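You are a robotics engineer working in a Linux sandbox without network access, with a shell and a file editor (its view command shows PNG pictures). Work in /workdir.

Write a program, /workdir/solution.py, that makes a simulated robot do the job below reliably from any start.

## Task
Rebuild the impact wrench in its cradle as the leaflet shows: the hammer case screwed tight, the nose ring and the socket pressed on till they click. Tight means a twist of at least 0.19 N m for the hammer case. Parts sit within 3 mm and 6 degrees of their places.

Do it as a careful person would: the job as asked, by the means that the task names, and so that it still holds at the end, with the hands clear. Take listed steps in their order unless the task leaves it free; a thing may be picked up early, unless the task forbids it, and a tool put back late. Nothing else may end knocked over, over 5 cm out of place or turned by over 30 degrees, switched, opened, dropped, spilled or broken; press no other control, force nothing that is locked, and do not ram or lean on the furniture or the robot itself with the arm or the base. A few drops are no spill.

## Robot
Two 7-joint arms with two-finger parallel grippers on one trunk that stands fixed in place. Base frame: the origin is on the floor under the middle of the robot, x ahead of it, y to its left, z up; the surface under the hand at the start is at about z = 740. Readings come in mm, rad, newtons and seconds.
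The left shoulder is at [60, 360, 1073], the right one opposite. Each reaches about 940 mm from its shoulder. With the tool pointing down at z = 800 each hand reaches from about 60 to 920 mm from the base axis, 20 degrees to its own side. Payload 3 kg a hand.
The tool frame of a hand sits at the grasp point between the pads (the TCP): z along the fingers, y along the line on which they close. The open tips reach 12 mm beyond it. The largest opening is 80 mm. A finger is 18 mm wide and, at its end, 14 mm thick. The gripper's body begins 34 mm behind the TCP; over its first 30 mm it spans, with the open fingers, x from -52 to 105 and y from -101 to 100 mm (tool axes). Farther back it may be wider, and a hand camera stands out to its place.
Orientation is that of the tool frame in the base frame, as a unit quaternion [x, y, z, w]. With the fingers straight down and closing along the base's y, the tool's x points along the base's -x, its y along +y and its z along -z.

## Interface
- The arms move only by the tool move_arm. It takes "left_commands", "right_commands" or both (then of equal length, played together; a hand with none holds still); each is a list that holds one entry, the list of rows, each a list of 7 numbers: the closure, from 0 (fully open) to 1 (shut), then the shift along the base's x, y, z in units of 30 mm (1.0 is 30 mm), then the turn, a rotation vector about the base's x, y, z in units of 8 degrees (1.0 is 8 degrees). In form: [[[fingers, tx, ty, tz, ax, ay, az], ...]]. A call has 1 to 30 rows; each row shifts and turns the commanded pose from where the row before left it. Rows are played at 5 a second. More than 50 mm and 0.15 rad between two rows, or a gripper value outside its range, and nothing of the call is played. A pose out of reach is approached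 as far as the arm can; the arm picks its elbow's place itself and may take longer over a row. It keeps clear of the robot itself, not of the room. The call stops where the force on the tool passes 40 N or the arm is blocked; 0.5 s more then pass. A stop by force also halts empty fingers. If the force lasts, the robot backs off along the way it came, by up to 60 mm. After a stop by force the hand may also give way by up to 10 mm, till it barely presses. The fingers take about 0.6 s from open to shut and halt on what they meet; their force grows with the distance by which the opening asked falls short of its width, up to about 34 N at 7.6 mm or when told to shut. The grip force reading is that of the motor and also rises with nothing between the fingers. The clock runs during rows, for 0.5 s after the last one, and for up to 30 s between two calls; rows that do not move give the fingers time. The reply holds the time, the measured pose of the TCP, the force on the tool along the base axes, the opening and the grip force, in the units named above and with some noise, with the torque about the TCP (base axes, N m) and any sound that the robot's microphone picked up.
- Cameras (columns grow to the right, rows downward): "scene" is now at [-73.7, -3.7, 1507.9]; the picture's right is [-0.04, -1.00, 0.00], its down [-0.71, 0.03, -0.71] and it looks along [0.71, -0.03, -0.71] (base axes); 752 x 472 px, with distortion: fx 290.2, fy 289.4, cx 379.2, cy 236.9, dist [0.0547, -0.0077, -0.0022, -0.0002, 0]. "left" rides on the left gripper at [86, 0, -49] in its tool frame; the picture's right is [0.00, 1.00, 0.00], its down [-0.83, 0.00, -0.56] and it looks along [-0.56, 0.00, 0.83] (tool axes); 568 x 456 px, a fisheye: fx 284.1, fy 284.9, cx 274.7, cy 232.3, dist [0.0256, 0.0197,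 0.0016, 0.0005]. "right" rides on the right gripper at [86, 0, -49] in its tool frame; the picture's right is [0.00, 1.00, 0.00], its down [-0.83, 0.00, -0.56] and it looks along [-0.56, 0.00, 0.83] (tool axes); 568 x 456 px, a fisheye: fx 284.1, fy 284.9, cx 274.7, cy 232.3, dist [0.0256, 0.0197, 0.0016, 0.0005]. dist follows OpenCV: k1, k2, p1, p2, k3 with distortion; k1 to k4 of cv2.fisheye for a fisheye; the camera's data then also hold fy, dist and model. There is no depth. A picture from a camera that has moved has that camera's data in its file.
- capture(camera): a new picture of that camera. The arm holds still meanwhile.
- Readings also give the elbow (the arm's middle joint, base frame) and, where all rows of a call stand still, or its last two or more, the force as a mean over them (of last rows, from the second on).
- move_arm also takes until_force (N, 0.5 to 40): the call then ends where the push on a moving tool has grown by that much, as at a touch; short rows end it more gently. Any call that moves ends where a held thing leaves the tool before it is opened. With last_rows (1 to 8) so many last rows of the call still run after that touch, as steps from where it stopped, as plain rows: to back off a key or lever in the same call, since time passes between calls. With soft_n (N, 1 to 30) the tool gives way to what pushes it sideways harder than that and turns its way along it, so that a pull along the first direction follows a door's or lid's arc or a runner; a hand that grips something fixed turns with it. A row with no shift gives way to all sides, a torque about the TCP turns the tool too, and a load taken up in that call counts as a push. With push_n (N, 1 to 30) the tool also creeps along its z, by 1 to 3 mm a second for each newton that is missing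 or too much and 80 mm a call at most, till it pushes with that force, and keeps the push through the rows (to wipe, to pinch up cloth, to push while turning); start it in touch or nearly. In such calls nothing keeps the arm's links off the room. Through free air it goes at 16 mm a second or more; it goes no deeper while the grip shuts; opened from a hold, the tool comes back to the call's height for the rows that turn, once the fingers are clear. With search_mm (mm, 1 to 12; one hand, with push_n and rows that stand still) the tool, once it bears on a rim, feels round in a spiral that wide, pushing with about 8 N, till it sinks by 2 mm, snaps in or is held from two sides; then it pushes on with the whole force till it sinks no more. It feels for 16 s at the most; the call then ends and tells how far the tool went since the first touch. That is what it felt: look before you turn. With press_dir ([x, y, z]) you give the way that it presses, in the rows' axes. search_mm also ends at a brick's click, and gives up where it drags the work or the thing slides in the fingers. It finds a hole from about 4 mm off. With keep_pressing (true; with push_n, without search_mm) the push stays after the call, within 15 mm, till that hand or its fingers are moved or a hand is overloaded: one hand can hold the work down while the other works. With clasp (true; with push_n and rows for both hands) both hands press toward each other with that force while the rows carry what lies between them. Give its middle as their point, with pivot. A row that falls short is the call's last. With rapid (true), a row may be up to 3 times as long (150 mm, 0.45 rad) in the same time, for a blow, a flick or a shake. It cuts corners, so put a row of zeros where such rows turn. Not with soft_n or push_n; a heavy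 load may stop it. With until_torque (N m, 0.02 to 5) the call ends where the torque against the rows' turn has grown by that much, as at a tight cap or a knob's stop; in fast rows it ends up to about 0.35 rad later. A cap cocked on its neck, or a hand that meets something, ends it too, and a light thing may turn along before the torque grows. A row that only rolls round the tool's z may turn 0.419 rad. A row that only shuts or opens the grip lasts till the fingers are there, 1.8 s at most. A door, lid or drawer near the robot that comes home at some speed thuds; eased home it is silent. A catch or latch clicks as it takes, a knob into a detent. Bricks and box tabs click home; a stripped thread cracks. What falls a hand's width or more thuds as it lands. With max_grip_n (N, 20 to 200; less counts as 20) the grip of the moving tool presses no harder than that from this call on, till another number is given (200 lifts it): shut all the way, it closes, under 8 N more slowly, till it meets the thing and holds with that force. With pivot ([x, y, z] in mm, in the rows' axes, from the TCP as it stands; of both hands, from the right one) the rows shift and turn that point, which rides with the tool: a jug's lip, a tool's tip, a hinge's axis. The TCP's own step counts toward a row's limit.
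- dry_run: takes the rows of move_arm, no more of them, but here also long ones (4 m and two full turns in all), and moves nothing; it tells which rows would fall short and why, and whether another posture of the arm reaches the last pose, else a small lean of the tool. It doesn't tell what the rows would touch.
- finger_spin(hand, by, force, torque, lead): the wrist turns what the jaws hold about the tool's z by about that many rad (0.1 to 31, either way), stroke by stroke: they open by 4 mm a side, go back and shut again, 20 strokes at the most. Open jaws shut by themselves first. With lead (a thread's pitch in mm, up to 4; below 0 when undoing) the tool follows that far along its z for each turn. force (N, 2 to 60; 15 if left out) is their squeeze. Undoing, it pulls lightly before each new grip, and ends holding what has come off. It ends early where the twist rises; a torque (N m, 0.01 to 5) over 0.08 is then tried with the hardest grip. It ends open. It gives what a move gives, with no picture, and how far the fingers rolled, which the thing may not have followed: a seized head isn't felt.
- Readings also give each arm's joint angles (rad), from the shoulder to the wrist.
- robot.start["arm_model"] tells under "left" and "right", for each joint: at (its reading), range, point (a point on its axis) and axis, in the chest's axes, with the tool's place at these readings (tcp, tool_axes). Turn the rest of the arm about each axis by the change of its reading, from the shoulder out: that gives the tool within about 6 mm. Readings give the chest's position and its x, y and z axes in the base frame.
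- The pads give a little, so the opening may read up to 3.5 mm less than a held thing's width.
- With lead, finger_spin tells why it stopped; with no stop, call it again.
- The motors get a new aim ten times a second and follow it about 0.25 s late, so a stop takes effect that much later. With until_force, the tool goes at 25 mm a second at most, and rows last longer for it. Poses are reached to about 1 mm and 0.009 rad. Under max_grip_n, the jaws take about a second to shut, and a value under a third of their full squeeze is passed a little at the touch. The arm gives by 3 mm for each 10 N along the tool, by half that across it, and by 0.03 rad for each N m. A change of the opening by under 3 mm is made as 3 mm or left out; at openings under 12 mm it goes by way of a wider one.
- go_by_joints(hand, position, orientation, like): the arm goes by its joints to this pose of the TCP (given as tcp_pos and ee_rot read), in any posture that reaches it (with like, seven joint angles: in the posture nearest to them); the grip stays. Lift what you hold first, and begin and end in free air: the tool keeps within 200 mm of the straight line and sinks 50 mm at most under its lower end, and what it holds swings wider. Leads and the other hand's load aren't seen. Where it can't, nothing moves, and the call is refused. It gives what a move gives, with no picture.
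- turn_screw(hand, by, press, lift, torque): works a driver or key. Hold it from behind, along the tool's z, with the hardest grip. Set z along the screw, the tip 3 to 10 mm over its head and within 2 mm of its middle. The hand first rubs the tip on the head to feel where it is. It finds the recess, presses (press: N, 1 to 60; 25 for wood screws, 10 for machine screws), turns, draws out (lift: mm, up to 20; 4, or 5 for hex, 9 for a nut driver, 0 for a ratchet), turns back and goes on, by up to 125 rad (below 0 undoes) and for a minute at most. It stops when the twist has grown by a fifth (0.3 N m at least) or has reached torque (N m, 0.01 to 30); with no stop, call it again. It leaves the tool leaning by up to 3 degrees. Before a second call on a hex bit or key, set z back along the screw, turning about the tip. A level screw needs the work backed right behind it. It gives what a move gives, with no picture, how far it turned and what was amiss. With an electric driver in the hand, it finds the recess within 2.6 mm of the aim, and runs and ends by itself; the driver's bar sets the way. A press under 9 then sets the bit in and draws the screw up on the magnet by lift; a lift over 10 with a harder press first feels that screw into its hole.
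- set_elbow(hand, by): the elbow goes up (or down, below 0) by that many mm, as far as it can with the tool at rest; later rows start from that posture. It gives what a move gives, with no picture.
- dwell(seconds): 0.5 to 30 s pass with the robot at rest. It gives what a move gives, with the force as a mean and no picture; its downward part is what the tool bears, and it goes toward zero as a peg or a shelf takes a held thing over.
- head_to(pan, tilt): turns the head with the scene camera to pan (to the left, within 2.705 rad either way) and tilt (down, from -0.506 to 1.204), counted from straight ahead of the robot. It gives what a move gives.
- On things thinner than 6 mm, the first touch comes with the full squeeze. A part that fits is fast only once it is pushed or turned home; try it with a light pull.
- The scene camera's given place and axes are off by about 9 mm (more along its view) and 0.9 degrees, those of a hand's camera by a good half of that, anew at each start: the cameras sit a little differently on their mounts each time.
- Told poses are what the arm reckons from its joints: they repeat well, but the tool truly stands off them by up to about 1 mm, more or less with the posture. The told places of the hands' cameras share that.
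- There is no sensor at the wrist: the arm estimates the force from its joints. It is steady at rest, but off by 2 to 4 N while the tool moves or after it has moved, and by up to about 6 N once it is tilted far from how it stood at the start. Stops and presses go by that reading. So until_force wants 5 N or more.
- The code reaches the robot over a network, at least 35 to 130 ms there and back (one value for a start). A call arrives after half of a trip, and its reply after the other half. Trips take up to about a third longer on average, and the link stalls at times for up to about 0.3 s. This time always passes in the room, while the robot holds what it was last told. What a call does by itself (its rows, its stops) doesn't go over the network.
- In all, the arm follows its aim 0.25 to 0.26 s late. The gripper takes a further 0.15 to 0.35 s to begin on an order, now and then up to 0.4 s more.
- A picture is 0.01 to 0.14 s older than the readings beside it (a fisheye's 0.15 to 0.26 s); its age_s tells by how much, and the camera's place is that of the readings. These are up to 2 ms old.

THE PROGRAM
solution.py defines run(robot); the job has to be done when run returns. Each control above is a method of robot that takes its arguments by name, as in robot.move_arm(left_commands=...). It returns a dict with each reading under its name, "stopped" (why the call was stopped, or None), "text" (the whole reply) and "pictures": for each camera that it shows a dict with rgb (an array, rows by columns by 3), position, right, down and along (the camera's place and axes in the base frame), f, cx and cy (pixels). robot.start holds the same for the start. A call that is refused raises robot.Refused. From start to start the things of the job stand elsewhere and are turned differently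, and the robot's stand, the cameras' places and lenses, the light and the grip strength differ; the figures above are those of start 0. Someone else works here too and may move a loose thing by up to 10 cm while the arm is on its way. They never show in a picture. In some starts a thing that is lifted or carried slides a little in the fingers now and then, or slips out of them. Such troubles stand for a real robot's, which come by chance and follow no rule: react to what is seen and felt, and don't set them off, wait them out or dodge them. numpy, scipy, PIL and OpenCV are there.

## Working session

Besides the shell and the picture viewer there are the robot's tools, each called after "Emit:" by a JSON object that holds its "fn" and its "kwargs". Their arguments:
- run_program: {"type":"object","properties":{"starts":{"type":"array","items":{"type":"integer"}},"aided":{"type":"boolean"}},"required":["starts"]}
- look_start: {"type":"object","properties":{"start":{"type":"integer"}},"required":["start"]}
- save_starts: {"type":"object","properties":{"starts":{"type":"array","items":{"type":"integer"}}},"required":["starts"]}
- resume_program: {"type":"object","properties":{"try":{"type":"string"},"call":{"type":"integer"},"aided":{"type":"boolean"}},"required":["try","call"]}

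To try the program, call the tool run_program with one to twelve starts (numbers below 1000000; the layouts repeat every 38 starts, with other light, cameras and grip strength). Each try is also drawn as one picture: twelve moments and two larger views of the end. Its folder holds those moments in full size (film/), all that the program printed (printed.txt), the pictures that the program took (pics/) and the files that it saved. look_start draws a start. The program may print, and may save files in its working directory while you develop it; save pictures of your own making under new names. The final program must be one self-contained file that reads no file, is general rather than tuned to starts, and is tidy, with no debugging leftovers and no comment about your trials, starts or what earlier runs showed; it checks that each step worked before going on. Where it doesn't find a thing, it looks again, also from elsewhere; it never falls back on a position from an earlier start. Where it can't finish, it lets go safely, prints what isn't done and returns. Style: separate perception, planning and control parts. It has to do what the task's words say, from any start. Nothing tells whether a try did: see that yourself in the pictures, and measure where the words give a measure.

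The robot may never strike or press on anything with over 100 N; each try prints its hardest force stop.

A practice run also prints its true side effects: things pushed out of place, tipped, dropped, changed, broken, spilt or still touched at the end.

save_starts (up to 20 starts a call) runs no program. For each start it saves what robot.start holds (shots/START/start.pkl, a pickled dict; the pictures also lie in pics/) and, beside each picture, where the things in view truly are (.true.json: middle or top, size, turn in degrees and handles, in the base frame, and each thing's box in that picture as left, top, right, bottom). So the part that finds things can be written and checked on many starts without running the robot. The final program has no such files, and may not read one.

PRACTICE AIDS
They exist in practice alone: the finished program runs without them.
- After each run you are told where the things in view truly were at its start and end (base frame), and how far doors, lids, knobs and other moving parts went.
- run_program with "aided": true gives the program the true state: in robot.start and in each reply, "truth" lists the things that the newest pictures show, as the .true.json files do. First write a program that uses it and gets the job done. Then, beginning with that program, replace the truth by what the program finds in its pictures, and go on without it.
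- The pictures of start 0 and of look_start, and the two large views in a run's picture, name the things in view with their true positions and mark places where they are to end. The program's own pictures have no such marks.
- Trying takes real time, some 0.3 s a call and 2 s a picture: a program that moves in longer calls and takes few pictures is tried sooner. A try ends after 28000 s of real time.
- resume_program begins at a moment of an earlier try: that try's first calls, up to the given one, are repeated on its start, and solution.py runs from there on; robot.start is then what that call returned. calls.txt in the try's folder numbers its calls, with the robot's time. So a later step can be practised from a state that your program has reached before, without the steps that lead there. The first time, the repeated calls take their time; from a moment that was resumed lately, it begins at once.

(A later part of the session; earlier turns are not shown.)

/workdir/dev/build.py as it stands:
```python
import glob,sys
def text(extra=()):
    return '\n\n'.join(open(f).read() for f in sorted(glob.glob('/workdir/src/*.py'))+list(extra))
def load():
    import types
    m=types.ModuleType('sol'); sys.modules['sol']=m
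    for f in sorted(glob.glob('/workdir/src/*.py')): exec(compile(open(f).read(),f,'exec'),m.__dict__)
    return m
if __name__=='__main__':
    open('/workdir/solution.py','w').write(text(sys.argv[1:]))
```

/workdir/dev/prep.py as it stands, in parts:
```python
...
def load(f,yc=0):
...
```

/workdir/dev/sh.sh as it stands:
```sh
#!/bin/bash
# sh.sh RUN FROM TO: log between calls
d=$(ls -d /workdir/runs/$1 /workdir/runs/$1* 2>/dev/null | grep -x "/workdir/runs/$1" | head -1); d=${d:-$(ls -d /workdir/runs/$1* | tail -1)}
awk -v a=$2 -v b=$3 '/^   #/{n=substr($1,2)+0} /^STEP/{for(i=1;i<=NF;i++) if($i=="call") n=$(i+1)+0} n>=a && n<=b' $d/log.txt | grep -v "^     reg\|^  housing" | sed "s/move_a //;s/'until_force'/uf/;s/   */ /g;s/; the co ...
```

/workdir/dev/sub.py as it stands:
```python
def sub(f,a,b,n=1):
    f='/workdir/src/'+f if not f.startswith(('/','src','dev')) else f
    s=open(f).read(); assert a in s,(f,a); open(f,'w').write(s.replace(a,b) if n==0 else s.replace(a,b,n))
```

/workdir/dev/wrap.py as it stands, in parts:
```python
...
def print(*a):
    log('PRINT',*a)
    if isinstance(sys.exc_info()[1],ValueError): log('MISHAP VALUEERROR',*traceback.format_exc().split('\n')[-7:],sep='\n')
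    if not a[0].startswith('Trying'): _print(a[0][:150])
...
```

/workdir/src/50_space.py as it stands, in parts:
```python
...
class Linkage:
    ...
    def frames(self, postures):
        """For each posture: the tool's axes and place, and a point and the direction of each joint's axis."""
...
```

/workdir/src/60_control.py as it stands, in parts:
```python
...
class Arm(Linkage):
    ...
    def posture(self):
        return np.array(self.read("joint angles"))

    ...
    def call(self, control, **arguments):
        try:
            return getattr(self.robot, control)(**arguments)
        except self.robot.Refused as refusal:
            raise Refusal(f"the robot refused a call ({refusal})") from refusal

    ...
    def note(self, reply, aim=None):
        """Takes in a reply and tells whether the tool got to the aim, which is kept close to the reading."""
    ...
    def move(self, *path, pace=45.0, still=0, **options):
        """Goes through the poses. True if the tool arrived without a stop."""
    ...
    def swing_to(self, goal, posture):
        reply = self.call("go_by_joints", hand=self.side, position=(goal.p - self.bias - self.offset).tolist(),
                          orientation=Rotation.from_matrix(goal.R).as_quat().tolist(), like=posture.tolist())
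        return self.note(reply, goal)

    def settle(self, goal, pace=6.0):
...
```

```bash
cd /workdir && cat src/55_plan.py; dev/sh.sh 046_start92 235 275 260
```

```text
# ======================================================================
# Planning: grasps and places
# ======================================================================

# The angles between the tool and a part's axis at which the part may be taken.
SLANTS = [0] + [sign * angle for angle in (10, 20, 30, 38, 45, 52, 60) for sign in (1, -1)]
WIDE_SLANTS = [0] + [sign * angle for angle in (20, 45, 60, 75, 90, 105, 120, 135) for sign in (1, -1)]


@dataclass
class Option:
    """A pose of the tool and what speaks against it."""
    tool: Pose
    cost: float


def easiest(arm, options, relief, to_beat=np.inf):
    """The cheapest option once the arm's strain is added to its cost, or None."""
    best = None
    for option in sorted(options, key=lambda option: option.cost)[:16]:
        if option.cost < to_beat:
            option.cost += arm.best_posture(option.tool, relief)[1]
        if option.cost < to_beat:
            best, to_beat = option, option.cost
    return best


@dataclass
class Grasp(Option):
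    """Where the tool goes to take a thing, how that then is in the tool's frame, and the opening."""
    thing: Thing
    load: Thing
    opening: float


def pad_contact(part, tool, half_width=9):
    """The length of the part's waist that lies between the pads, with the tool in the part's frame."""
    _, low, high = part.waist
    points = tool.local(np.arange(low + 0.25, high, 0.5)[:, None] * UP)
    return 0.5 * np.sum((np.abs(points[:, 0]) < half_width) & (points[:, 2] > -7) & (points[:, 2] < FINGERTIP - 1))


def fouls(load):
    """Whether the hand would touch a load anywhere but with its pads."""
    shape, pose = load.solid
    return (shape.distance(pose.local(fingers(load.width + 2).skin)).min() < 0.3
            or PALM.distance(pose(shape.skin)).min() < 1.5)


def blocked(tool, opening, relief, ways=(0, 8, 20, 35, HOVER)):
    """Whether the hand would touch something at a pose or on its way there and back."""
    return any(relief.hand_gap(tool.shifted(-way * tool.axis), opening) < 0.1 for way in ways)


def make_grasp(arm, thing, pose, tool, spare, relief):
    """The grasp at a tool pose, drawn back as far as the surroundings ask; None if it would not hold."""
    def way_back(clearance):
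        return max(0.0, clearance - gap) / -tool.axis[2]

    part, (width, low, high) = thing.part, thing.part.waist
    opening = min(width + spare, 80)
    gap = min(relief.hand_gap(tool, w) for w in (opening, width))
    ample = pad_contact(part, pose.inv() @ tool.shifted(-way_back(2.4) * tool.axis)) >= 5
    back = way_back(1.4 if ample else 0.4)
    tool = tool.shifted(-back * tool.axis)
    load, contact = Thing(part, tool.inv() @ pose), pad_contact(part, pose.inv() @ tool)
    if contact < min(5, 0.4 * (high - low)) or fouls(load) or blocked(tool, opening, relief):
        return None
    cramped = relief.hand_gap(tool, opening, 6) < -1
    slant, camera_low = angle_between(tool.axis, -pose.axis), tool.R[:, 0] @ pose.axis < 0
    cost = (slant / 15 + camera_low * slant / (2 * width) + lean_of(tool) / 30 + arm.wrist_turn(tool)[1] / 150
            + back / 4 + 8 / contact + 1.5 * cramped + (13 - spare) / 5 + 8 * tool.R[2, 1] ** 2 + 6 * relief.bars(tool))
    return Grasp(tool, cost, thing, load, opening)


def grasps(arm, thing, relief, anyhow=False):
    """The grasps that suit building a thing in, or (anyhow) all that lift it; the cheapest first."""
    part, found = thing.part, []
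    holds = part.holds + tuple(np.arange(part.waist[1] + 7, part.waist[2] - 9, 12)) * anyhow
    for way in [thing] + [thing.upturned] * part.two_way:
        level_roll = heading(way.pose.R.T @ np.cross(UP, way.pose.axis)) - 90
        for roll, slant, hold in product(np.arange(0, 360, 15), WIDE_SLANTS if anyhow else SLANTS, holds):
            tool = way.pose @ Pose(tool_axes(level_roll + roll, slant), hold * UP)
            if lean_of(tool) < 60.5 and arm.may_reach(tool):
                found += [make_grasp(arm, thing, way.pose, tool, spare, relief) for spare in (13, 8)]
    return sorted(filter(None, found), key=lambda grasp: grasp.cost)


def makeshift_grasp(arm, thing, tool, relief):
    """The grasp at a tool pose, wherever the pads meet the thing; None if they would not pinch it squarely."""
    points = tool.local(thing.pose(thing.part.shape.skin))
    points = points[(np.abs(points[:, 0]) < 9) & (points[:, 2] > -7) & (points[:, 2] < FINGERTIP)]
    if not len(points):
        return None
    one, other = (points[across > across.max() - 1.5].mean(0) for across in (points[:, 1], -points[:, 1]))
    (x, y, z), width = (one + other) / 2, round(np.ptp(points[:, 1]))
    if np.hypot(*(one - other)[::2]) > 3 or abs(y) > 3 or np.hypot(x, z - 2) > 7 or not 6 < width < 70:
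        return None
    tool = tool.shifted(y * tool.R[:, 1])
    load = Thing(thing.part, tool.inv() @ thing.pose, width=width)
    if not arm.may_reach(tool) or fouls(load) or any(blocked(tool, width + spare, relief) for spare in (0, 10)):
        return None
    cost = (6 + lean_of(tool) / 30 + arm.wrist_turn(tool)[1] / 150 + np.linalg.norm(load.middle) / 6
            + (relief.hand_gap(tool, width + 10, 5) < 1) + 6 * relief.bars(tool))
    return Grasp(tool, cost, thing, load, width + 10)


def makeshift_grasps(arm, thing, relief):
    """Grasps across any stretch of a thing, or on its two ends, that only serve to move it."""
    axis, height = thing.pose.axis, thing.part.shape.height
    turns = [tool_axes(heading(axis) + yaw, lean) for yaw, lean in product(range(0, 360, 30), range(-60, 61, 5))]
    found = [makeshift_grasp(arm, thing, Pose(R, thing.pose(hold * UP) - back * R[:, 2]), relief)
             for R, hold, back in product(turns, np.arange(height / 2 % 6, height, 6), (0, 4, 8))
             if not 0.12 < abs(R[:, 1] @ axis) < 0.99]
    return list(filter(None, found))


@dataclass
class Setting(Option):
    """How a held part is set down: its home, and how far above it the fingers let go."""
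    home: Pose
    fall: float


def best_setting(arm, load, homes, relief, most_fall, to_beat=np.inf):
    """The cheapest way to bring a load, given in the tool's frame, to one of its homes; or None."""
    found, width = [], load.width
    for home in homes:
        tool = home @ load.pose.inv()
        if lean_of(tool) > 66 or not arm.may_reach(tool):
            continue
        fall = max(0.0, 0.6 - min(relief.hand_gap(tool, opening, 1) for opening in (width + 6, width)))
        if fall <= most_fall and not blocked(tool.shifted(fall * UP), width + 6, relief, (20, 35, HOVER)):
            cramped = relief.hand_gap(tool.shifted(fall * UP), width + 6, 4) < 0
            backward = max(0.0, tool.axis @ arm.outward) + max(0.0, -tool.axis[0])
            slantwise = abs(wrap(heading(tool.R[:, 1]) - 90 + 50 * SIDES[arm.side], 180))
            cost = fall / 4 + cramped + 5 * backward + slantwise / 60 + arm.wrist_turn(tool)[1] / 100
            found.append(Setting(tool, cost + 6 * relief.bars(tool), home, fall))
    return easiest(arm, found, relief, to_beat)


@dataclass
class Plan:
    """How a thing is taken and set down."""
    grasp: Grasp
    setting: Setting
    cost: float


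def best_plan(arm, options, homes, relief, most_fall):
    """The cheapest way to take a thing by one of these grasps to one of the homes, or None."""
    best, to_beat = None, np.inf
    for grasp in options[:300]:
        if grasp.cost > to_beat - 0.3:
            break
        setting = best_setting(arm, grasp.load, homes, relief, most_fall, to_beat - grasp.cost)
        cost = grasp.cost + setting.cost + arm.best_posture(grasp.tool, relief)[1] if setting else np.inf
        if cost < to_beat:
            best, to_beat = Plan(grasp, setting, cost), cost
    return best


def relocation(arm, thing, places, homes, relief):
    """A plan to one of the places (lists of poses), if possible to one from which it can be built in."""
    options = grasps(arm, thing, relief, anyhow=True) + makeshift_grasps(arm, thing, relief)
    options, fallback = sorted(options, key=lambda grasp: grasp.cost), None
    for poses in places if options else ():
        plan = best_plan(arm, options, poses, relief, 3)
        waiting = plan and at_rest(thing.part, plan.setting.home)
        if plan and best_plan(arm, grasps(arm, waiting, relief), homes, relief, thing.part.fall):
            return plan
        fallback = fallback or plan
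    return fallback


@dataclass
class Shove(Grasp):
    """The open fingers astride a thing, and the shift by which they push it."""
    shift: np.ndarray


def shoves(arm, thing, tool, relief, way=24):
    """The ways to push a thing sideways with the fingers astride it at a tool pose."""
    points = thing.pose(thing.part.shape.skin)
    x, y, z = tool.local(points).T
    bite, between = FINGERTIP - z[np.abs(x) < 9].min(initial=FINGERTIP), y[np.abs(x) < 12]
    if bite < 3 or np.ptp(between) > 73:
        return
    tool, opening = tool.shifted((between.min() + between.max()) / 2 * tool.R[:, 1]), round(np.ptp(between) + 7)
    load = Thing(thing.part, tool.inv() @ thing.pose, width=opening - 2)
    if not arm.may_reach(tool) or blocked(tool, opening, relief) or fouls(load):
        return
    for shift in (way * tool.R[:, 1], -way * tool.R[:, 1]):
        passed = [tool.shifted(shift / 2), tool.shifted(shift)]
        if relief.gap(points + shift, 2) > -2.5 and not any(blocked(pose, opening, relief) for pose in passed):
            crowded = np.mean(relief.heights(points + shift, 25) > points[:, 2].min() + 3)
            cost = 3 * crowded + 4 / bite + np.linalg.norm(load.middle) / 30 + lean_of(tool) / 60
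            yield Shove(tool, cost + arm.wrist_turn(tool)[1] / 300 + relief.bars(tool), thing, load, opening, shift)


def best_shove(arm, thing, relief):
    """The best way to push a thing toward free room, or None."""
    places = [thing.pose(hold * thing.part.shape.height * UP) + rise * UP
              for hold, rise in product((0.25, 0.5, 0.75), (0, 4, 8, 12, 17))]
    tools = [Pose(tool_axes(yaw, lean), place)
             for yaw, lean, place in product(range(0, 360, 15), range(-45, 61, 15), places)]
    return easiest(arm, [shove for tool in tools for shove in shoves(arm, thing, tool, relief)], relief)


def rests(arm, thing, spot, tilt):
    """Poses with this tilt in which a part can wait on a level spot; if it lies, its top is toward the arm."""
    shape, pose = thing.part.shape, thing.pose
    tilted = turn((0, 1, 0), tilt - pose.tilt) @ turn(UP, -heading(pose.axis)) @ pose.R
    yaws = (0, -25, 25, -50, 50) if tilt in thing.part.lying_tilts else range(0, 360, 20)
    turns = [turn(UP, heading(arm.shoulder - spot) + yaw) @ tilted for yaw in yaws]
    return [Pose(R, spot - R @ shape.middle - ((shape.skin - shape.middle) @ R[2]).min() * UP) for R in turns]


def at_rest(part, pose):
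    """A part that was let go on a level place; if it only leans, it has tipped back onto its base."""
    points = pose(part.shape.skin)
    righted = pose.turned(swing(pose.axis, UP), points[points[:, 2].argmin()])
    return Thing(part, righted if pose.tilt < 40 else pose, 0.4)


def viewpoints(arm, thing, relief, screens, attempt=0):
    """Two tool poses that show a thing from close by and from different sides; others at late attempts."""
    middle, options = thing.middle, []
    points = thing.pose(thing.part.shape.coarse_skin)
    across = np.cross(UP, arm.shoulder - middle)
    for yaw, lean in product(range(0, 360, 30), (0, 15, 30)):
        tool = Pose(tool_axes(yaw), middle + (50 + 1.1 * thing.part.shape.radius) * UP)
        tool = relief.raised(tool.turned(turn(across, lean), middle))
        eye = tool(NOMINAL_MOUNT.p)
        hidden = np.any([shape.hides(pose.local(points), pose.local(eye)) for shape, pose in screens], 0).mean()
        strain = arm.best_posture(tool, relief)[1] if arm.may_reach(tool) else np.inf
        if np.isfinite(strain):
            cost = 3 * hidden + lean / 30 + strain + arm.wrist_turn(tool)[1] / 150 + np.linalg.norm(eye - middle) / 100
            change = (attempt > 2) * np.cos(np.radians(yaw + 130 * attempt))
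            options.append((tool, eye - middle, cost + change + 6 * relief.bars(tool)))
    pairs = [(a[2] + b[2] + abs(angle_between(a[1], b[1]) - 55) / 12, a[0], b[0]) for a, b in combinations(options, 2)]
    return min(pairs, key=lambda pair: pair[0])[1:] if pairs else ()


def station(arm, housing, relief, bearing=0.0):
    """Where an idle hand waits and watches the work; with a bearing, from nearer the robot."""
    tool = camera_at(housing.p + (-10, 0, 66) + 265 * arm.outward, -90 * SIDES[arm.side], 35)
    return relief.raised(tool.turned(turn(UP, bearing * SIDES[arm.side]), housing.p))


def open_air(arm, housing):
    """A pose high over the arm's half of the bench, from which it gets everywhere."""
    return Pose(tool_axes(-45 * SIDES[arm.side]), housing.p + (-60, 0, 170) + 240 * arm.outward)


def showing(arm, held, housing, relief):
    """Poses for a holding hand and for the other one, whose camera then sees the underside of the load."""
    spot = housing.p + (-60, 0, 185)
    tools = [Pose(turn(np.cross(UP, arm.outward), tilt) @ turn(UP, yaw), spot) @ held.inv()
             for tilt, yaw in product((25, 45, 65), range(0, 360, 15))]
    options = [Option(tool, 2 * max(tool.axis @ arm.outward, 0) + lean_of(tool) / 30 + arm.wrist_turn(tool)[1] / 150
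                      + 6 * relief.bars(tool)) for tool in tools]
    holder = easiest(arm, options, relief) or options[0]
    return holder.tool, camera_at(spot - 150 * arm.outward - 30 * UP, 90 * SIDES[arm.side], 55)


def from_above(arm, point, relief, opening):
    """The handiest pose that points straight down at a point."""
    tools = [Pose(tool_axes(yaw), point) for yaw in range(0, 360, 15)]
    return min(tools, key=lambda tool: arm.wrist_turn(tool)[1] - 20 * min(relief.hand_gap(tool, opening), 0))


def watching_bearing(arm, plan):
    """The bearing from which this idle arm sees the part past the fingers that hold it."""
    load, home = plan.grasp.load, plan.setting.home
    eye = plan.setting.tool.local(home.p + 265 * arm.outward + 40 * UP)
    hidden = fingers(load.width).hides(load.pose(load.part.shape.skin), eye, 0.5)
    return 50.0 if hidden.mean() > 0.75 else 0.0


def free_spots(arm, grid, bare, relief, radius, count=8):
    """Level places on a grid, bare for some way around, within easy reach and away from the table's front edge."""
    heights = relief.heights(grid.reshape(-1, 3), 2).reshape(bare.shape)
    kernel = disc(radius / 2 + 3)
    flat = cv2.dilate(heights, kernel) - cv2.erode(heights, kernel) < 1
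    low = np.pad(bare & (heights < TABLE + BOARD_THICKNESS + 1), 1).astype(np.uint8)
    room = 2 * cv2.distanceTransform(low, cv2.DIST_L2, 5)[1:-1, 1:-1]
    reach = np.linalg.norm((grid - arm.shoulder)[..., :2], axis=-1)
    to_wall, to_edge = grid[..., 1] - relief.wall_y, grid[..., 0] - grid[0, 0, 0]
    merit = (np.minimum(room - radius, 45) - np.abs(reach - 600) / 4 + np.minimum(to_wall, 230)
             + 0.7 * np.minimum(to_edge, 170))
    merit[~flat | (room <= radius)] = -np.inf
    spots = []
    while len(spots) < count and np.isfinite(merit.max()):
        cell = np.unravel_index(merit.argmax(), merit.shape)
        spots.append(np.r_[grid[cell][:2], heights[cell]])
        merit[np.linalg.norm(grid - grid[cell], axis=-1) < 70] = -np.inf
    return spots
 #235 go_by_ l0 [649. 9. 906.1] F[0.8 0.5 -2.8] w79.9 E279,1283 q0.3,0.9 
 #236 go_by_ l0 [653.9 115.3 890. ] F[-0.4 -0.4 0. ] w79.9 E304,1314 q0.9,0.7 
 #237 l5 [654.1 115.4 889.8] F[-0.3 0.4 0.4] w79.9 E304,1314 q0.9,0.7 
 #238 r12 [630.3 -251.3 828.2] F[0.7 -0.4 -0.4] w79.9 E-289,1314 q0.2,0.6 
 #240 r19 [630.5 -251.3 828.1] F[1.3 -1.6 -1.2] w79.9 E-246,1306 q0.4,0.6 
 rec spring [629.06 -251.13 757.59] t0.0@128 y0.0 s0.56
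 plan cost 4.9 grasp [629.06 -251.13 764.59] lean 0 yaw 53 home [666.28 -51.04 835.61] t0.0@0 y-15.0 fall 6.7
 #242 r18 [630.5 -250.8 813.5] F[2.3 -0.1 -2. ] w45.1 E-284,1306 q0.2,0.6 
 reach_f spring [629.16 -251.16 757.59] t0.0@-45 y0.0 s0.53
 #244 r15 {uf: 8} [630.4 -251.1 763.1] F[0.9 0.5 -0.3] w45.1 E-280,1278 q0.2,0.5 
 #245 r4 [630.3 -251.1 763.1] F[-0.1 0.5 -0.3] w30.3 E-280,1279 q0.2,0.5 
 #246 r15 [667.4 -51.4 902.5] F[0.7 -0.1 -0.9] w30.3 E-223,1288 q0.2,0.9 
 held spring [666.45 -50.97 896.8 ] t0.5@29 y-15.0 s0.58
 slid [-0.3 -0.12 0.21] [-0.08 0.51 0.03]
 #249 r5 [666.6 -51.4 890.2] F[0.8 0. -1.8] w30.3 E-221,1285 q0.2,0.8 
 #250 r30 {uf: 6} [666.7 -51.8 851.2] F[0.6 -0.5 -1.4] w30.3 E-211,1268 q0.2,0.8 
 #251 r6 {uf: 6} [667.1 -51.4 848.5] F[-0.5 -1.5 3.6] w30.3 E-210,1266 q0.2,0.8 
 #252 r4 [667.1 -51.6 848.7] F[0.6 -0.7 -0.6] w37.4 E-210,1266 q0.2,0.8 
 #253 r9 [666.6 -51.9 895.9] F[0.6 -1.9 -2.1] w37.4 E-220,1287 q0.2,0.9 
 seated spring [666.43 -51.46 836.04] t0.0@62 y-15.0 s0.53
 off [0.15 -0.42 0.43]
STEP 10 spring call 255 t=586s cpu=116
 #256 r15 [565.6 -242.9 823.1] F[1.9 -0.4 0.2] w79.9 E-277,1337 q0.3,0.5 
 #258 r19 [565.7 -243.1 823.3] F[0.1 0.2 -0.5] w79.9 E-317,1339 q0.0,0.5 
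 rec spring [570.26 -242.17 746.97] t28.5@-180 y-169.4 s0.60
 plan cost 3.4 grasp [562.62 -242.2 761.03] lean 29 yaw 0 home [666.28 -51.04 838.81] t0.0@0 y-135.0 fall 0.0
 swing [0.24 0.36 -0.01 2.33 0.01 0.45 -1.87] > [1.03 0.56 -0.58 2.26 2.39 0.04 -1.8 ]
 #260 r2 [565.7 -243.1 823.3] F[0. 0.2 -0.3] w41.1 E-317,1339 q0.0,0.5 
 #261 go_by_ r0 [585.5 -228.9 809.9] F[0.1 -1.3 -1.8] w41.1 E-261,1322 q1.2,0.2 
 #262 go_by_ r0 [539.8 -241.7 804.2] F[1.4 -1.2 -1.2] w41.1 E-181,1301 q2.3,0.1 
 #263 r5 [539.8 -241.6 804.3] F[1.7 -0.9 -0.6] w41.1 E-182,1301 q2.3,0.1 
 reach_f spring [570.66 -242.44 746.97] t28.5@-180 y-169.4 s0.47
 #265 r15 {uf: 8} [564.3 -242.3 760.2] F[0.9 -0.5 -0.1] w41.1 E-157,1259 q2.3,0.1 
 #266 r4 [564.3 -242.2 760.2] F[0.8 -0.5 -0.1] w27.4 E-157,1259 q2.3,0.1 
 swing [1.03 0.74 -0.59 2.16 2.33 0.12 -1.67] > [0.53 0.55 -0.06 1.66 0.04 0.94 -0.16]
 #267 r4 [563.8 -242.1 890.5] F[1.2 -1.3 0.2] w27.4 E-300,1347 q2.0,-0.3 
 MISHAP the robot refused a call (it found no way there; nothing moved)
 swing [0.23 0.33 0.25 2.24 1.98 -0.32 -1.62] > [0.22 0.11 -0.09 2.17 0.01 0.86 -0.67]
 #268 r2 [563.8 -242. 890.3] F[1.2 -1.4 -0.3] w27.4 E-300,1347 q2.0,-0.3 
 MISHAP the robot refused a call (it found no way there; nothing moved)
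 MISHAP the right hand did not get to where it was sent
PRINT Trying again: the right hand did not get to where it was sent.
STEP 10 spring call 268 t=603s cpu=119
 swing [0.23 0.33 0.26 2.24 1.98 -0.32 -1.62] > [0.37 0.6 -0.08 1.98 0.08 0.57 -0.62]
 #269 r2 [563.8 -242. 890.4] F[1.2 -1.4 -0.3] w27.4 E-300,1347 q2.0,-0.3 
 MISHAP the robot refused a call (it found no way there; nothing moved)
 swing [0.23 0.33 0.26 2.24 1.98 -0.32 -1.62] > [0.22 0.11 -0.09 2.17 0.01 0.86 -0.67]
 #270 r2 [563.8 -242. 890.4] F[1.2 -1.5 -0.3] w27.4 E-300,1347 q2.0,-0.3 
 MISHAP the robot refused a call (it found no way there; nothing moved)
 MISHAP the right hand did not get to where it was sent
PRINT Trying again: the right hand did not get to where it was sent.
STEP 10 spring call 270 t=606s cpu=120
 swing [0.23 0.33 0.26 2.24 1.98 -0.32 -1.62] > [0.32 0.6 -0.03 1.98 0.03 0.57 -0.24]
 #271 r2 [563.8 -242. 890.4] F[1.1 -1.4 -0.3] w27.4 E-300,1347 q2.0,-0.3 
 MISHAP the robot refused a call (it found no way there; nothing moved)
 swing [0.23 0.33 0.26 2.24 1.98 -0.32 -1.62] > [0.22 0.11 -0.09 2.17 0.01 0.86 -0.67]
 #272 r2 [563.8 -242. 890.4] F[1.2 -1.5 -0.3] w27.4 E-300,1347 q2.0,-0.3 
 MISHAP the robot refused a call (it found no way there; nothing moved)
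 MISHAP the right hand did not get to where it was sent
PRINT Trying again: the right hand did not get to where it was sent.
STEP 10 spring call 272 t=608s cpu=120
 swing [0.23 0.33 0.26 2.24 1.98 -0.32 -1.62] > [0.31 0.6 -0.03 1.98 0.03 0.56 -1.64]
 #273 r2 [563.8 -242. 890.4] F[1.1 -1.5 -0.4] w27.4 E-300,1347 q2.0,-0.3 
 MISHAP the robot refused a call (it found no way there; nothing moved)
 swing [0.23 0.33 0.26 2.24 1.98 -0.32 -1.62] > [0.22 0.11 -0.09 2.17 0.01 0.86 -0.67]
 #274 r2 [563.8 -242. 890.4] F[1.1 -1.4 -0.3] w27.4 E-300,1347 q2.0,-0.3 
 MISHAP the robot refused a call (it found no way there; nothing moved)
 MISHAP the right hand did not get to where it was sent
PRINT Trying again: the right hand did not get to where it was sent.
STEP 10 spring call 274 t=610s cpu=120
 swing [0.23 0.33 0.26 2.24 1.98 -0.32 -1.62] > [0.35 0.6 -0.06 1.98 0.07 0.57 1.47]
 #275 r2 [563.9 -242. 890.4] F[1.2 -1.5 -0.4] w27.4 E-300,1347 q2.0,-0.3 
 MISHAP the robot refused a call (it found no way there; nothing moved)
 swing [0.23 0.33 0.26 2.24 1.98 -0.32 -1.62] > [0.22 0.11 -0.09 2.17 0.01 0.86 -0.67]
```

```bash
cd /workdir && cat dev/wrap.py dev/cfg.sh dev/st.py; ls runs/046_start92 | head -50; tail -30 runs/046_start92/printed.txt | cut -c1-250
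```

```text
# ---------------------------------------------------------------- development wrapper
import os,sys,json,pickle,time,traceback,resource
np.set_printoptions(precision=2,suppress=True,linewidth=170)
CFG=json.load(open('/workdir/dev/cfg.json')) if os.path.exists('/workdir/dev/cfg.json') else {}
LOG=open('log.txt','w',buffering=1); T0=time.time()
import builtins
def log(*a,**k): builtins.print(*a,file=LOG,**k)
BY={p.name:p for p in STEPS}
def pp(P): return f'{P.p} t{P.tilt:.1f}@{heading(P.axis):.0f} y{P.yaw:.1f}'
class Proxy:
    def __init__(s,r): s._r=r; s.n=CFG.get('call',0); s.start=r.start; s.Refused=r.Refused; s.truth={}
    def __getattr__(s,name):
        f=getattr(s._r,name)
        def g(**k):
            rep=f(**k); s.n+=1
            for t in rep.get('truth') or []: s.truth[t['name'],len([1 for x in rep['truth'][:rep['truth'].index(t)] if x['name']==t['name']])]=t
            if name!='capture':
                h=k.get('hand') or ('left' if 'left_commands' in k else 'right'); rows=len(k.get(h+'_commands',[[]])[0])
                o={a:b for a,b in k.items() if not a.endswith('commands') and a not in('hand','like','position','orientation')}
                extra={a:b for a,b in rep.items() if not a.startswith(('left','right','chest','head')) and a not in('clock','text','pictures','truth') and not a.startswith(('stopped','hardest','stops so'))}
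                if name=='dry_run': log(f'   #{s.n} dry',rep['text'][:300])
                else: log(f"   #{s.n} {name[:6]} {h[0]}{rows} {o or ''} {np.array(rep[h+'_tcp_pos'])} F{np.array(rep[h+'_contact_force'])} w{rep[h+'_gripper_width']} E{rep[h+'_elbow'][1]:.0f},{rep[h+'_elbow'][2]:.0f} q{rep[h+'_joint angles'][4]:.1f},{rep[h+'_joint angles'][5]:.1f}",(rep['stopped'] or '').replace('the force on the tool changed by as much as was asked; the commanded pose now lies on the row\'s line, as far along as the tool got','touch'),extra or '')
                if name not in('move_arm','dry_run','go_by_joints') or k.get('until_force',0)>20: log('      ',rep['text'].split('head pan')[-1][:400].replace('\n',' | '))
            return rep
        return g
def tile(v,c,s,pts=None,n=280,gamma=.65):
    c=np.array(c,float); z=unit(c-v.eye); x=unit(np.cross(z,UP)); y=np.cross(z,x)
    a=np.linspace(-s,s,n); uv=v.project(c+a[None,:,None]*x+a[:,None,None]*y)
    im=(255*(sample(v.rgb,uv,cv2.INTER_CUBIC)[...,::-1]/255.)**gamma).astype(np.uint8).copy()
    for P,col in zip(pts or [],((0,255,0),(0,255,255))):
        d=P-v.eye; d=d*(np.linalg.norm(c-v.eye)/(d@z))[:,None]; q=(np.c_[d@x,d@y]/s+1)/2*(n-1)
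        for p in q: cv2.circle(im,(int(p[0]*8),int(p[1]*8)),6,col,-1,cv2.LINE_AA,3)
    return im
TILES=[]; JOB=None
def pack(v): return dict(rgb=cv2.imencode('.png',v.rgb)[1],focal=v.focal,centre=v.centre,dist=v.dist,tool=(v.tool.R,v.tool.p),camera=(v.camera.R,v.camera.p),opening=v.opening,table_tone=v.table_tone)
def names(solids):
    key={id(p.shape):p.name for p in STEPS}; key.update({id(HOUSING):'HOUSING',id(HANDLE):'HANDLE',id(BASE_PLATE):'BASE_PLATE',id(PALM):'PALM',id(BOARDS['left']):'left',id(BOARDS['right']):'right',id(LEAFLET):'LEAFLET'})
    return [(key.get(id(s)) or float(2*s.boxes[3,0,1]-14),p.R,p.p) for s,p in solids]
def record(tag,views,t,screens,**more):
    n=JOB.robot.n; log(f'  {tag} {t.part.name[:7]} {pp(t.pose)} s{t.score:.2f}')
    pickle.dump(dict(views=[pack(v) for v in views],part=t.part.name,pose=(t.pose.R,t.pose.p),screens=names(screens),score=t.score,**more),open(f'v{n:04d}_{tag}.pkl','wb'))
    for v in views:
        im=tile(v,t.middle,t.part.shape.radius*1.15+8,[visible_edges(v,t.part.shape,t.pose,3.,screens)[0]],n=220)
        cv2.putText(im,f'{n} {tag} {t.score:.2f}',(2,12),0,.45,(255,255,255),1); cv2.imwrite(f't{n:04d}_{tag}_{views.index(v)}.png',im)
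def hook(name,after):
    f=globals()[name]
    def g(*a,**k):
        t=time.time(); r=f(*a,**k); g.time+=time.time()-t; after(r,*a,**k); return r
    g.time=0; globals()[name]=g
def caller(): return sys._getframe(3).f_code.co_name
hook('recognise',lambda r,v,t,a,b,sc:record('rec',v,r,sc,prior=(t.pose.R,t.pose.p)))
hook('refit',lambda r,v,t,sc,*a,**k:caller() in('recognise','fit_seated','review','<genexpr>','square_turn') or record(caller()[:7],v,r,sc,prior=(t.pose.R,t.pose.p)))
hook('fit_seated',lambda r,v,part,home,sc:(record('seated',v,r,sc,prior=(home.R,home.p)),log('     off',r.pose.p-home.p)))
def _held(r,v,part,held,sc):
    record('held',v,r,sc,held=(held.R,held.p)); e=v[0].tool@held
    log('     slid',(r.middle-e(part.shape.middle))@v[0].tool.R,np.degrees(Rotation.from_matrix(r.pose.R@e.R.T).as_rotvec())@v[0].tool.R)
hook('fit_held',_held)
_reg=register
def register(v,*a):
    e=v.eye; s=_reg(v,*a); log(f'     reg {v.eye-e} s{s:.2f}'); return s
hook("slide_of",lambda r,*a:r.any() and log("  MISHAP? work slid",r))
hook('best_shove',lambda r,*a:log('  shove',r and (r.tool.p,r.opening,r.shift)))
hook('best_plan',lambda r,arm,*a:log('  plan',r and f'cost {r.cost:.1f} grasp {r.grasp.tool.p} lean {lean_of(r.grasp.tool):.0f} yaw {arm.wrist_turn(r.grasp.tool)[0]:.0f} home {pp(r.setting.home)} fall {r.setting.fall:.1f}'))
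hook('find_parts',lambda r,*a,**k:[log('  found',t.part.name,t.middle.round(),f't{t.pose.tilt:.0f} s{t.score:.2f}') for t in r])
hook('square_turn',lambda r,v,p:(record('square',v[:1],p,[]),log('  square',np.array(r))))
hook('fit_square',lambda r,v,a,sc:record('drive',v,r,sc,prior=(a.pose.R,a.pose.p)))
hook('groove_strength',lambda r,*a:log(f'  groove {r:.3f}'))
hook('plan_route',lambda r,a,g,f,rel:r is None and log('  NO ROUTE',a.posture,pp(a.aim),pp(f),a.best_posture(f,rel)) or r and r.stops and log('  swing',a.posture,'>',r.stops[-1][1]))
hook('find_board',lambda r,*a:log('  board',pp(r.pose),f's{r.score:.2f}'))
hook('reading_errors',lambda r,*a:log('  readings',*r))
hook('find_housing',lambda r,*a:log('  housing',pp(r.pose),r.score))
_M=Mishap.__init__
def _init(s,*a): Exception.__init__(s,*a); log('  MISHAP',*a)
Mishap.__init__=_init
def save(job):
    b=job.bench; P=lambda p:(p.R,p.p); T=lambda L:[(t.part.name,t.pose.R,t.pose.p,t.score) for t in L]
    pickle.dump(dict(housing=P(b.housing),boards=[P(p) for _,p in b.grounds[:2]],leaflet=P(b.fixtures[2][1]),loose=T(b.loose),stack=T(b.stack),
        bare={k:(c[0,0],m) for k,(c,m) in b.bare.items()},
        arms={k:dict(mount=P(a.mount),aim=P(a.aim),offset=a.offset,bias=a.bias,told_shift=a.told_shift,asked_opening=a.asked_opening,table_tone=a.table_tone) for k,a in job.arms.items()},
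        worker=job.worker.side,searches=job.searches,attempts=job.attempts,doubt=job.work_in_doubt,barred=[P(p) for p in b.barred],
        readings={k:v for k,v in job.arms['left'].readings.items() if k.startswith(('left','right'))}),open(f's{job.robot.n:04d}.pkl','wb'))
def restore(job,f):
    d=pickle.load(open(f,'rb')); T=lambda L:[Thing(BY[n],Pose(R,p),s) for n,R,p,s in L]
    b=job.bench=Bench(Pose(*d['housing']),{h:Pose(*p) for h,p in zip(SIDES,d['boards'])},Pose(*d['leaflet'])); b.loose=T(d['loose']); b.stack=T(d['stack'])
    for k,(c0,m) in d['bare'].items():
        b.bare[k]=c0+2.*np.dstack([*np.indices(m.shape),0*m]),m
    job.arms['left'].readings.update(d['readings'])
    for k,a in job.arms.items():
        a.__dict__.update(d['arms'][k]); a.mount=Pose(*a.mount); a.aim=Pose(*a.aim)
        if 'closure' in d['arms'][k]: a.asked_opening=80*(1-a.closure)
    job.worker=job.arms[d.get('worker','left')]; job.searches=d.get('searches',0); job.attempts=d.get('attempts',0); job.work_in_doubt=d.get('doubt',False); b.barred+=[Pose(*p) for p in d.get('barred',[])]
    return b
class Halt(BaseException): pass
_adv=Job.advance
def advance(job):
    if not job.worker.load: save(job)
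    log(f'STEP {len(job.bench.stack)} {job.bench.next_part.name} call {job.robot.n} t={time.time()-T0:.0f}s cpu={time.process_time():.0f}'+' DOUBT'*bool(job.work_in_doubt))
    if len(job.bench.stack)>=CFG.get('until',99): raise Halt
    return _adv(job)
Job.advance=advance
_mb=map_bench
def map_bench(arms,views,red):
    b=_mb(arms,views,red); pickle.dump({k:[pack(v) for v in V] for k,V in views.items()},open('views.pkl','wb')); return b
_rv=Bench.review
def review(b,side,views):
    pickle.dump({side:[pack(v) for v in views]},open(f'views{JOB.robot.n:04d}.pkl','wb')); log('  SEARCH',side,[p.name for p in b.missing]); return _rv(b,side,views)
Bench.review=review
_Job=Job.__init__
def _j(job,robot):
    global JOB; JOB=job; _Job(job,robot)
Job.__init__=_j
if 'state' in CFG: survey=lambda *a:restore(JOB,CFG['state'])
_run=run; _print=builtins.print
def print(*a):
    log('PRINT',*a)
    if isinstance(sys.exc_info()[1],ValueError): log('MISHAP VALUEERROR',*traceback.format_exc().split('\n')[-7:],sep='\n')
    if not a[0].startswith('Trying'): _print(a[0][:150])
def run(robot):
    p=Proxy(robot)
    try: _run(p)
    except Halt: pass
    except Exception: log(*traceback.format_exc().split('\n')[-7:],sep='\n'); print(traceback.format_exc()[-120:])
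    log(f'END call {p.n} t={time.time()-T0:.0f}s cpu={time.process_time():.0f} rss={resource.getrusage(0).ru_maxrss>>10}')
    if JOB.bench: log('stack',*[f'\n {t.part.name} {t.middle} t{t.pose.tilt:.1f}' for t in JOB.bench.stack])
#!/bin/bash
# cfg.sh [RUN CALL] [UNTIL]: set up resume (or a whole run) and build
cd /workdir
if [ -n "$2" ]; then d=runs/$1; [ -d $d ] || d=$(ls -d runs/$1* | tail -1); printf '{"state":"/workdir/%s/s%04d.pkl","call":%d,"until":%d}' $d $2 $2 ${3:-99} > dev/cfg.json; else echo "{\"until\":${1:-99}}" > dev/cfg.json; fi
python3 dev/build.py dev/wrap.py $X; python3 dev/lint.py | head; cat dev/cfg.json; date
from env import *
BY={p.name:p for p in STEPS}
def pp(P): return f'{P.p} t{P.tilt:.1f}@{heading(P.axis):.0f} y{P.yaw:.1f}'
def rd(run): return f'/workdir/runs/{run}' if os.path.isdir(f'/workdir/runs/{run}') else sorted(glob.glob(f'/workdir/runs/{run}*'))[-1]
def state(run,n):
    d=pickle.load(open(f'{rd(run)}/s{n:04d}.pkl','rb')); T=lambda L:[Thing(BY[n],Pose(R,p),s) for n,R,p,s in L]
    b=Bench(Pose(*d['housing']),{h:Pose(*p) for h,p in zip(SIDES,d['boards'])},Pose(*d['leaflet'])); b.loose=T(d['loose']); b.stack=T(d['stack'])
    for k,(c0,m) in d['bare'].items():
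        b.bare[k]=c0+2.*np.dstack([*np.indices(m.shape),0*m]),m
    return b,d
def unpack(d):
    v=View.__new__(View); v.__dict__.update(d); v.rgb=cv2.imdecode(d['rgb'],1); v.tool=Pose(*d['tool']); v.camera=Pose(*d['camera']); v.eye=v.camera.p; return v
def rec(f):
    d=pickle.load(open(f,'rb')); K=dict(HOUSING=HOUSING,CRADLE=HANDLE,HANDLE=HANDLE,BASE_PLATE=BASE_PLATE,PALM=PALM,LEAFLET=LEAFLET,**BOARDS,**{p.name:p.shape for p in STEPS})
    d['views']=[unpack(v) for v in d['views']]; d['screens']=[(K[n] if isinstance(n,str) else fingers(n),Pose(R,p)) for n,R,p in d['screens']]
    d['thing']=Thing(BY[d['part']],Pose(*d['pose']),d['score']); return d
def recs(run,pat='*'): return sorted(glob.glob(f'{rd(run)}/v{pat}.pkl'))
calls.txt
film
film.png
log.txt
pics
printed.txt
s0030.pkl
s0051.pkl
s0061.pkl
s0085.pkl
s0105.pkl
s0123.pkl
s0140.pkl
s0163.pkl
s0181.pkl
s0199.pkl
s0216.pkl
s0233.pkl
s0255.pkl
solution.py
t0035_rec_0.png
t0035_rec_1.png
t0037_reach_f_0.png
t0042_held_0.png
t0042_held_1.png
t0045_held_0.png
t0045_held_1.png
t0051_seated_0.png
t0051_seated_1.png
t0055_rec_0.png
t0055_rec_1.png
t0057_reach_f_0.png
t0089_rec_0.png
t0089_rec_1.png
t0091_reach_f_0.png
t0099_held_0.png
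t0099_held_1.png
t0105_seated_0.png
t0105_seated_1.png
t0109_rec_0.png
t0109_rec_1.png
t0111_reach_f_0.png
t0116_held_0.png
t0116_held_1.png
t0123_seated_0.png
t0123_seated_1.png
t0127_rec_0.png
t0127_rec_1.png
t0129_reach_f_0.png
t0134_held_0.png
Stopping: the spring could not be built in. Not built in: spring, hammer, anvil, thrust washer, hammer case, nose ring, socket.
```

```bash
cd /workdir && python3 - <<'E'
import pickle,glob,numpy as np
d=pickle.load(open(sorted(glob.glob('shots/*/start.pkl'))[0],'rb'))
for s in('left','right'): print(s,d['arm_model'][s]['range'])
E
grep -l "refused a call" runs/*/log.txt | head -40
for f in $(grep -l "refused a call" runs/*/log.txt); do echo $f; grep -B4 "refused a call" $f | grep -E "swing|refused" | cut -c1-150 | uniq | head -4; done 2>/dev/null | head -80
```

```text
left [[-2.86234, 2.86234], [-1.72788, 1.72788], [-2.86234, 2.86234], [0.10472, 3.03687], [-2.86234, 2.86234], [-0.57596, 3.12414], [-3.64774, 2.07694]]
right [[-2.86234, 2.86234], [-1.72788, 1.72788], [-2.86234, 2.86234], [0.10472, 3.03687], [-2.86234, 2.86234], [-0.57596, 3.12414], [-3.64774, 2.07694]]
runs/029_start27/log.txt
runs/030_start1/log.txt
runs/030_start27/log.txt
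runs/036_start29/log.txt
runs/044_start77/log.txt
runs/046_start92/log.txt
runs/029_start27/log.txt
  swing [ 0.59  0.55 -0.08  1.96 -2.18  0.54 -0.56] > [0.49 0.38 0.04 1.95 2.08 0.22 0.89]
  MISHAP the robot refused a call (it found no way there; nothing moved)
runs/030_start1/log.txt
  swing [0.2  0.76 0.15 1.84 1.79 0.07 1.04] > [ 0.32  0.36  0.12  1.92  1.53  0.68 -2.07]
  MISHAP the robot refused a call (it found no way there; nothing moved)
  swing [0.19 0.7  0.17 1.9  1.67 0.07 1.17] > [ 0.21  0.13  0.    2.14 -0.    0.87 -0.57]
  MISHAP the robot refused a call (it found no way there; nothing moved)
runs/030_start27/log.txt
  swing [-0.    0.7  -0.13  2.03 -1.71  0.65 -0.53] > [ 1.28  0.6  -0.87  1.9  -2.44  0.14 -3.25]
  MISHAP the robot refused a call (it found no way there; nothing moved)
  swing [-0.11  0.11  0.25  2.17 -0.04  0.86 -0.63] > [ 1.28  0.6  -0.87  1.9  -2.44  0.14 -3.25]
  MISHAP the robot refused a call (it found no way there; nothing moved)
runs/036_start29/log.txt
  swing [-0.1   0.98  0.31  1.42 -0.36  0.8  -0.65] > [ 0.52  0.66  0.01  1.49 -0.01  0.98 -2.47]
  MISHAP the robot refused a call (it found no way there; nothing moved)
runs/044_start77/log.txt
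  swing [ 0.29  0.72 -0.41  1.74  0.39  0.76  0.21] > [-0.    1.16 -0.07  0.65 -0.05  1.86 -0.23]
  MISHAP the robot refused a call (it found no way there; nothing moved)
  swing [ 0.47  0.14 -0.26  2.14  0.04  0.87 -0.6 ] > [-0.    1.16 -0.07  0.65 -0.05  1.86 -0.23]
  MISHAP the robot refused a call (it found no way there; nothing moved)
runs/046_start92/log.txt
  swing [ 1.03  0.74 -0.59  2.16  2.33  0.12 -1.67] > [ 0.53  0.55 -0.06  1.66  0.04  0.94 -0.16]
  MISHAP the robot refused a call (it found no way there; nothing moved)
  swing [ 0.23  0.33  0.25  2.24  1.98 -0.32 -1.62] > [ 0.22  0.11 -0.09  2.17  0.01  0.86 -0.67]
  MISHAP the robot refused a call (it found no way there; nothing moved)
```

```bash
cd /workdir && grep -h "  swing" runs/04[0-6]_*/log.txt | python3 -c "
import sys,re,numpy as np
R=[]
for l in sys.stdin:
    x=[float(v) for v in re.findall(r'-?\d+\.\d*',l)]
    if len(x)==14: R.append(x)
R=np.array(R); print(len(R))
np.set_printoptions(precision=2,suppress=True,linewidth=170)
u=np.unique(R[:,:7].round(1),axis=0)
print(u[np.argsort(u[:,5])][:15])
print(R[np.argsort(R[:,12])][:12,7:])
"; grep -n "go_by_joints\|refus" runs/046_start92/calls.txt | head -8 | cut -c1-400
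```

```text
209
[[ 0.   0.3  0.4  2.2  2.1 -0.4 -1.8]
 [ 0.2  0.3  0.3  2.2  2.  -0.3 -1.6]
 [ 0.2  0.3  0.2  2.2  2.  -0.3 -1.6]
 [ 0.1  0.8 -0.1  2.  -0.4 -0.2 -2.8]
 [ 0.1  0.9 -0.1  1.8 -0.4 -0.2 -2.8]
 [-0.4  0.9  0.8  2.  -0.8 -0.1 -0.2]
 [-0.4  1.   0.8  1.9 -1.1 -0.   0.1]
 [-0.6  1.   0.3  1.6 -0.3  0.  -0.7]
 [-0.2  0.8  0.4  1.9  0.5 -0.  -1.1]
 [-0.1  0.9  0.2  1.8 -1.2  0.  -2.2]
 [-0.7  0.8  0.6  2.2  0.7  0.1 -1.8]
 [-0.7  0.8  0.6  2.2  0.6  0.1 -1.7]
 [-0.8  0.8  0.6  2.1  0.7  0.1 -1.8]
 [ 0.5  0.7 -0.6  2.1 -1.   0.1 -1.1]
 [ 0.4  1.2 -0.5  1.3 -0.2  0.1 -2.2]]
[[ 1.03  0.56 -0.58  2.26  2.39  0.04 -1.8 ]
 [ 0.03  0.53  0.    2.1   2.07  0.09 -2.2 ]
 [ 0.36  1.11 -0.08  1.24 -0.08  0.14 -2.94]
 [ 1.51  0.57 -0.93  2.48  2.28  0.15 -1.52]
 [ 0.44  0.34 -0.05  2.32 -1.57  0.17 -1.49]
 [ 0.72  0.49 -0.07  2.2   2.06  0.2   0.86]
 [ 0.43  0.24  0.    2.47  1.95  0.22 -2.3 ]
 [ 0.14  0.51 -0.01  2.09 -1.67  0.22 -1.13]
 [ 1.29  0.42 -1.01  2.56  2.35  0.25  1.16]
 [ 0.14  0.73  0.02  1.7  -2.31  0.25 -0.69]
 [ 0.13  1.07  0.09  1.25  0.36  0.28 -1.76]
 [ 1.35  0.6  -0.83  1.88  2.41  0.31  1.07]]
95:95 214.8 s go_by_joints
96:96 216.9 s go_by_joints
142:142 312.6 s go_by_joints
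143:143 314.6 s go_by_joints
144:144 316.5 s go_by_joints
235:235 506.8 s go_by_joints
236:236 508.8 s go_by_joints
261:261 565.5 s go_by_joints
```

```bash
cd /workdir && python3 - <<'E'
import sys; sys.path.insert(0,'dev')
from sub import sub
sub('60_control.py','''        reply = self.call("go_by_joints", hand=self.side, position=(goal.p - self.bias - self.offset).tolist(),
                          orientation=Rotation.from_matrix(goal.R).as_quat().tolist(), like=posture.tolist())
        return self.note(reply, goal)
''','''        """Goes to a pose by the joints. If that is refused, goes half the way in rows, to plan anew from there."""
        try:
            reply = self.call("go_by_joints", hand=self.side, position=(goal.p - self.bias - self.offset).tolist(),
                              orientation=Rotation.from_matrix(goal.R).as_quat().tolist(), like=posture.tolist())
        except Refusal:
            R, p, _, _ = self.frames(np.linspace(self.posture, posture, 11)[1:6])
            self.move(*map(Pose, R, p), still=3)
            raise
        return self.note(reply, goal)
''')
E
dev/cfg.sh 046_start92 255 12 | grep -v attr
```

```text
{"state":"/workdir/runs/046_start92/s0255.pkl","call":255,"until":12}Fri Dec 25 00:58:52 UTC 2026
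```

Emit:
{"fn": "resume_program", "kwargs": {"try": "046_start92", "call": 255}}

```text
start 92: the program ran to its end; ended at 640 s after 41 calls; force stops 0; side effects: none; picture: runs/047_start92/film.png
truly, at the start (base frame, mm): copper wound stator middle [556.0, 182.0, 761.0], turned 144.0 degrees; magnet rotor middle [838.0, 216.0, 772.0], turned 121.0 degrees; bearing plate middle [625.0, 90.0, 751.0], turned 175.0 degrees; planet carrier middle [692.0, 340.0, 749.0], turned -4.0 degrees; brass planet gear middle [775.0, 285.0, 758.0], turned -90.0 degrees; brass planet gear middle [785.0, 245.0, 758.0], turned -90.0 degrees; brass planet gear middle [775.0, 207.0, 758.0], turned -90.0 degrees; ring gear middle [706.0, 276.0, 756.0], turned 74.0 degrees; cam shaft middle [640.0, 157.0, 774.0], turned -107.0 degrees; brass spring seat middle [630.0, -250.0, 761.0], turned -90.0 degrees; blue spring middle [566.0, -241.0, 756.0], turned -33.0 degrees; impact hammer middle [599.0, -391.0, 764.0], turned -25.0 degrees; winged anvil middle [541.0, -320.0, 749.0], turned 111.0 degrees; white thrust washer middle [697.0, -312.0, 758.0], turned -90.0 degrees; hammer case middle [785.0, -221.0, 778.0], turned -153.0 degrees; rubber nose ring middle [757.0, -337.0, 754.0], turned -18.0 degrees
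truly, at the end (base frame, mm): bearing plate middle [665.0, -50.0, 811.0], turned -154.0 degrees; planet carrier middle [666.0, -50.0, 826.0], turned -90.0 degrees; brass planet gear middle [659.0, -61.0, 826.0], turned -142.0 degrees; ring gear middle [666.0, -51.0, 823.0], turned 105.0 degrees; cam shaft middle [667.0, -50.0, 856.0], turned -90.0 degrees; brass spring seat middle [666.0, -51.0, 840.0], turned -105.0 degrees; blue spring middle [666.0, -51.0, 850.0], turned 12.0 degrees; impact hammer middle [666.0, -50.0, 864.0], turned -89.0 degrees; winged anvil middle [541.0, -320.0, 749.0], turned 111.0 degrees; white thrust washer middle [697.0, -312.0, 758.0], turned -90.0 degrees; hammer case middle [788.0, -229.0, 778.0], turned -66.0 degrees; rubber nose ring middle [757.0, -337.0, 754.0], turned -18.0 degrees; black nut socket middle [735.0, -444.0, 754.0], turned 39.0 degrees; stripped wrench body middle [733.0, -50.0, 805.0], turned -90.0 degrees; service cradle middle [740.0, -50.0, 767.0], turned -90.0 degrees; motor parts board middle [700.0, 215.0, 751.0], turned -90.0 degrees
```

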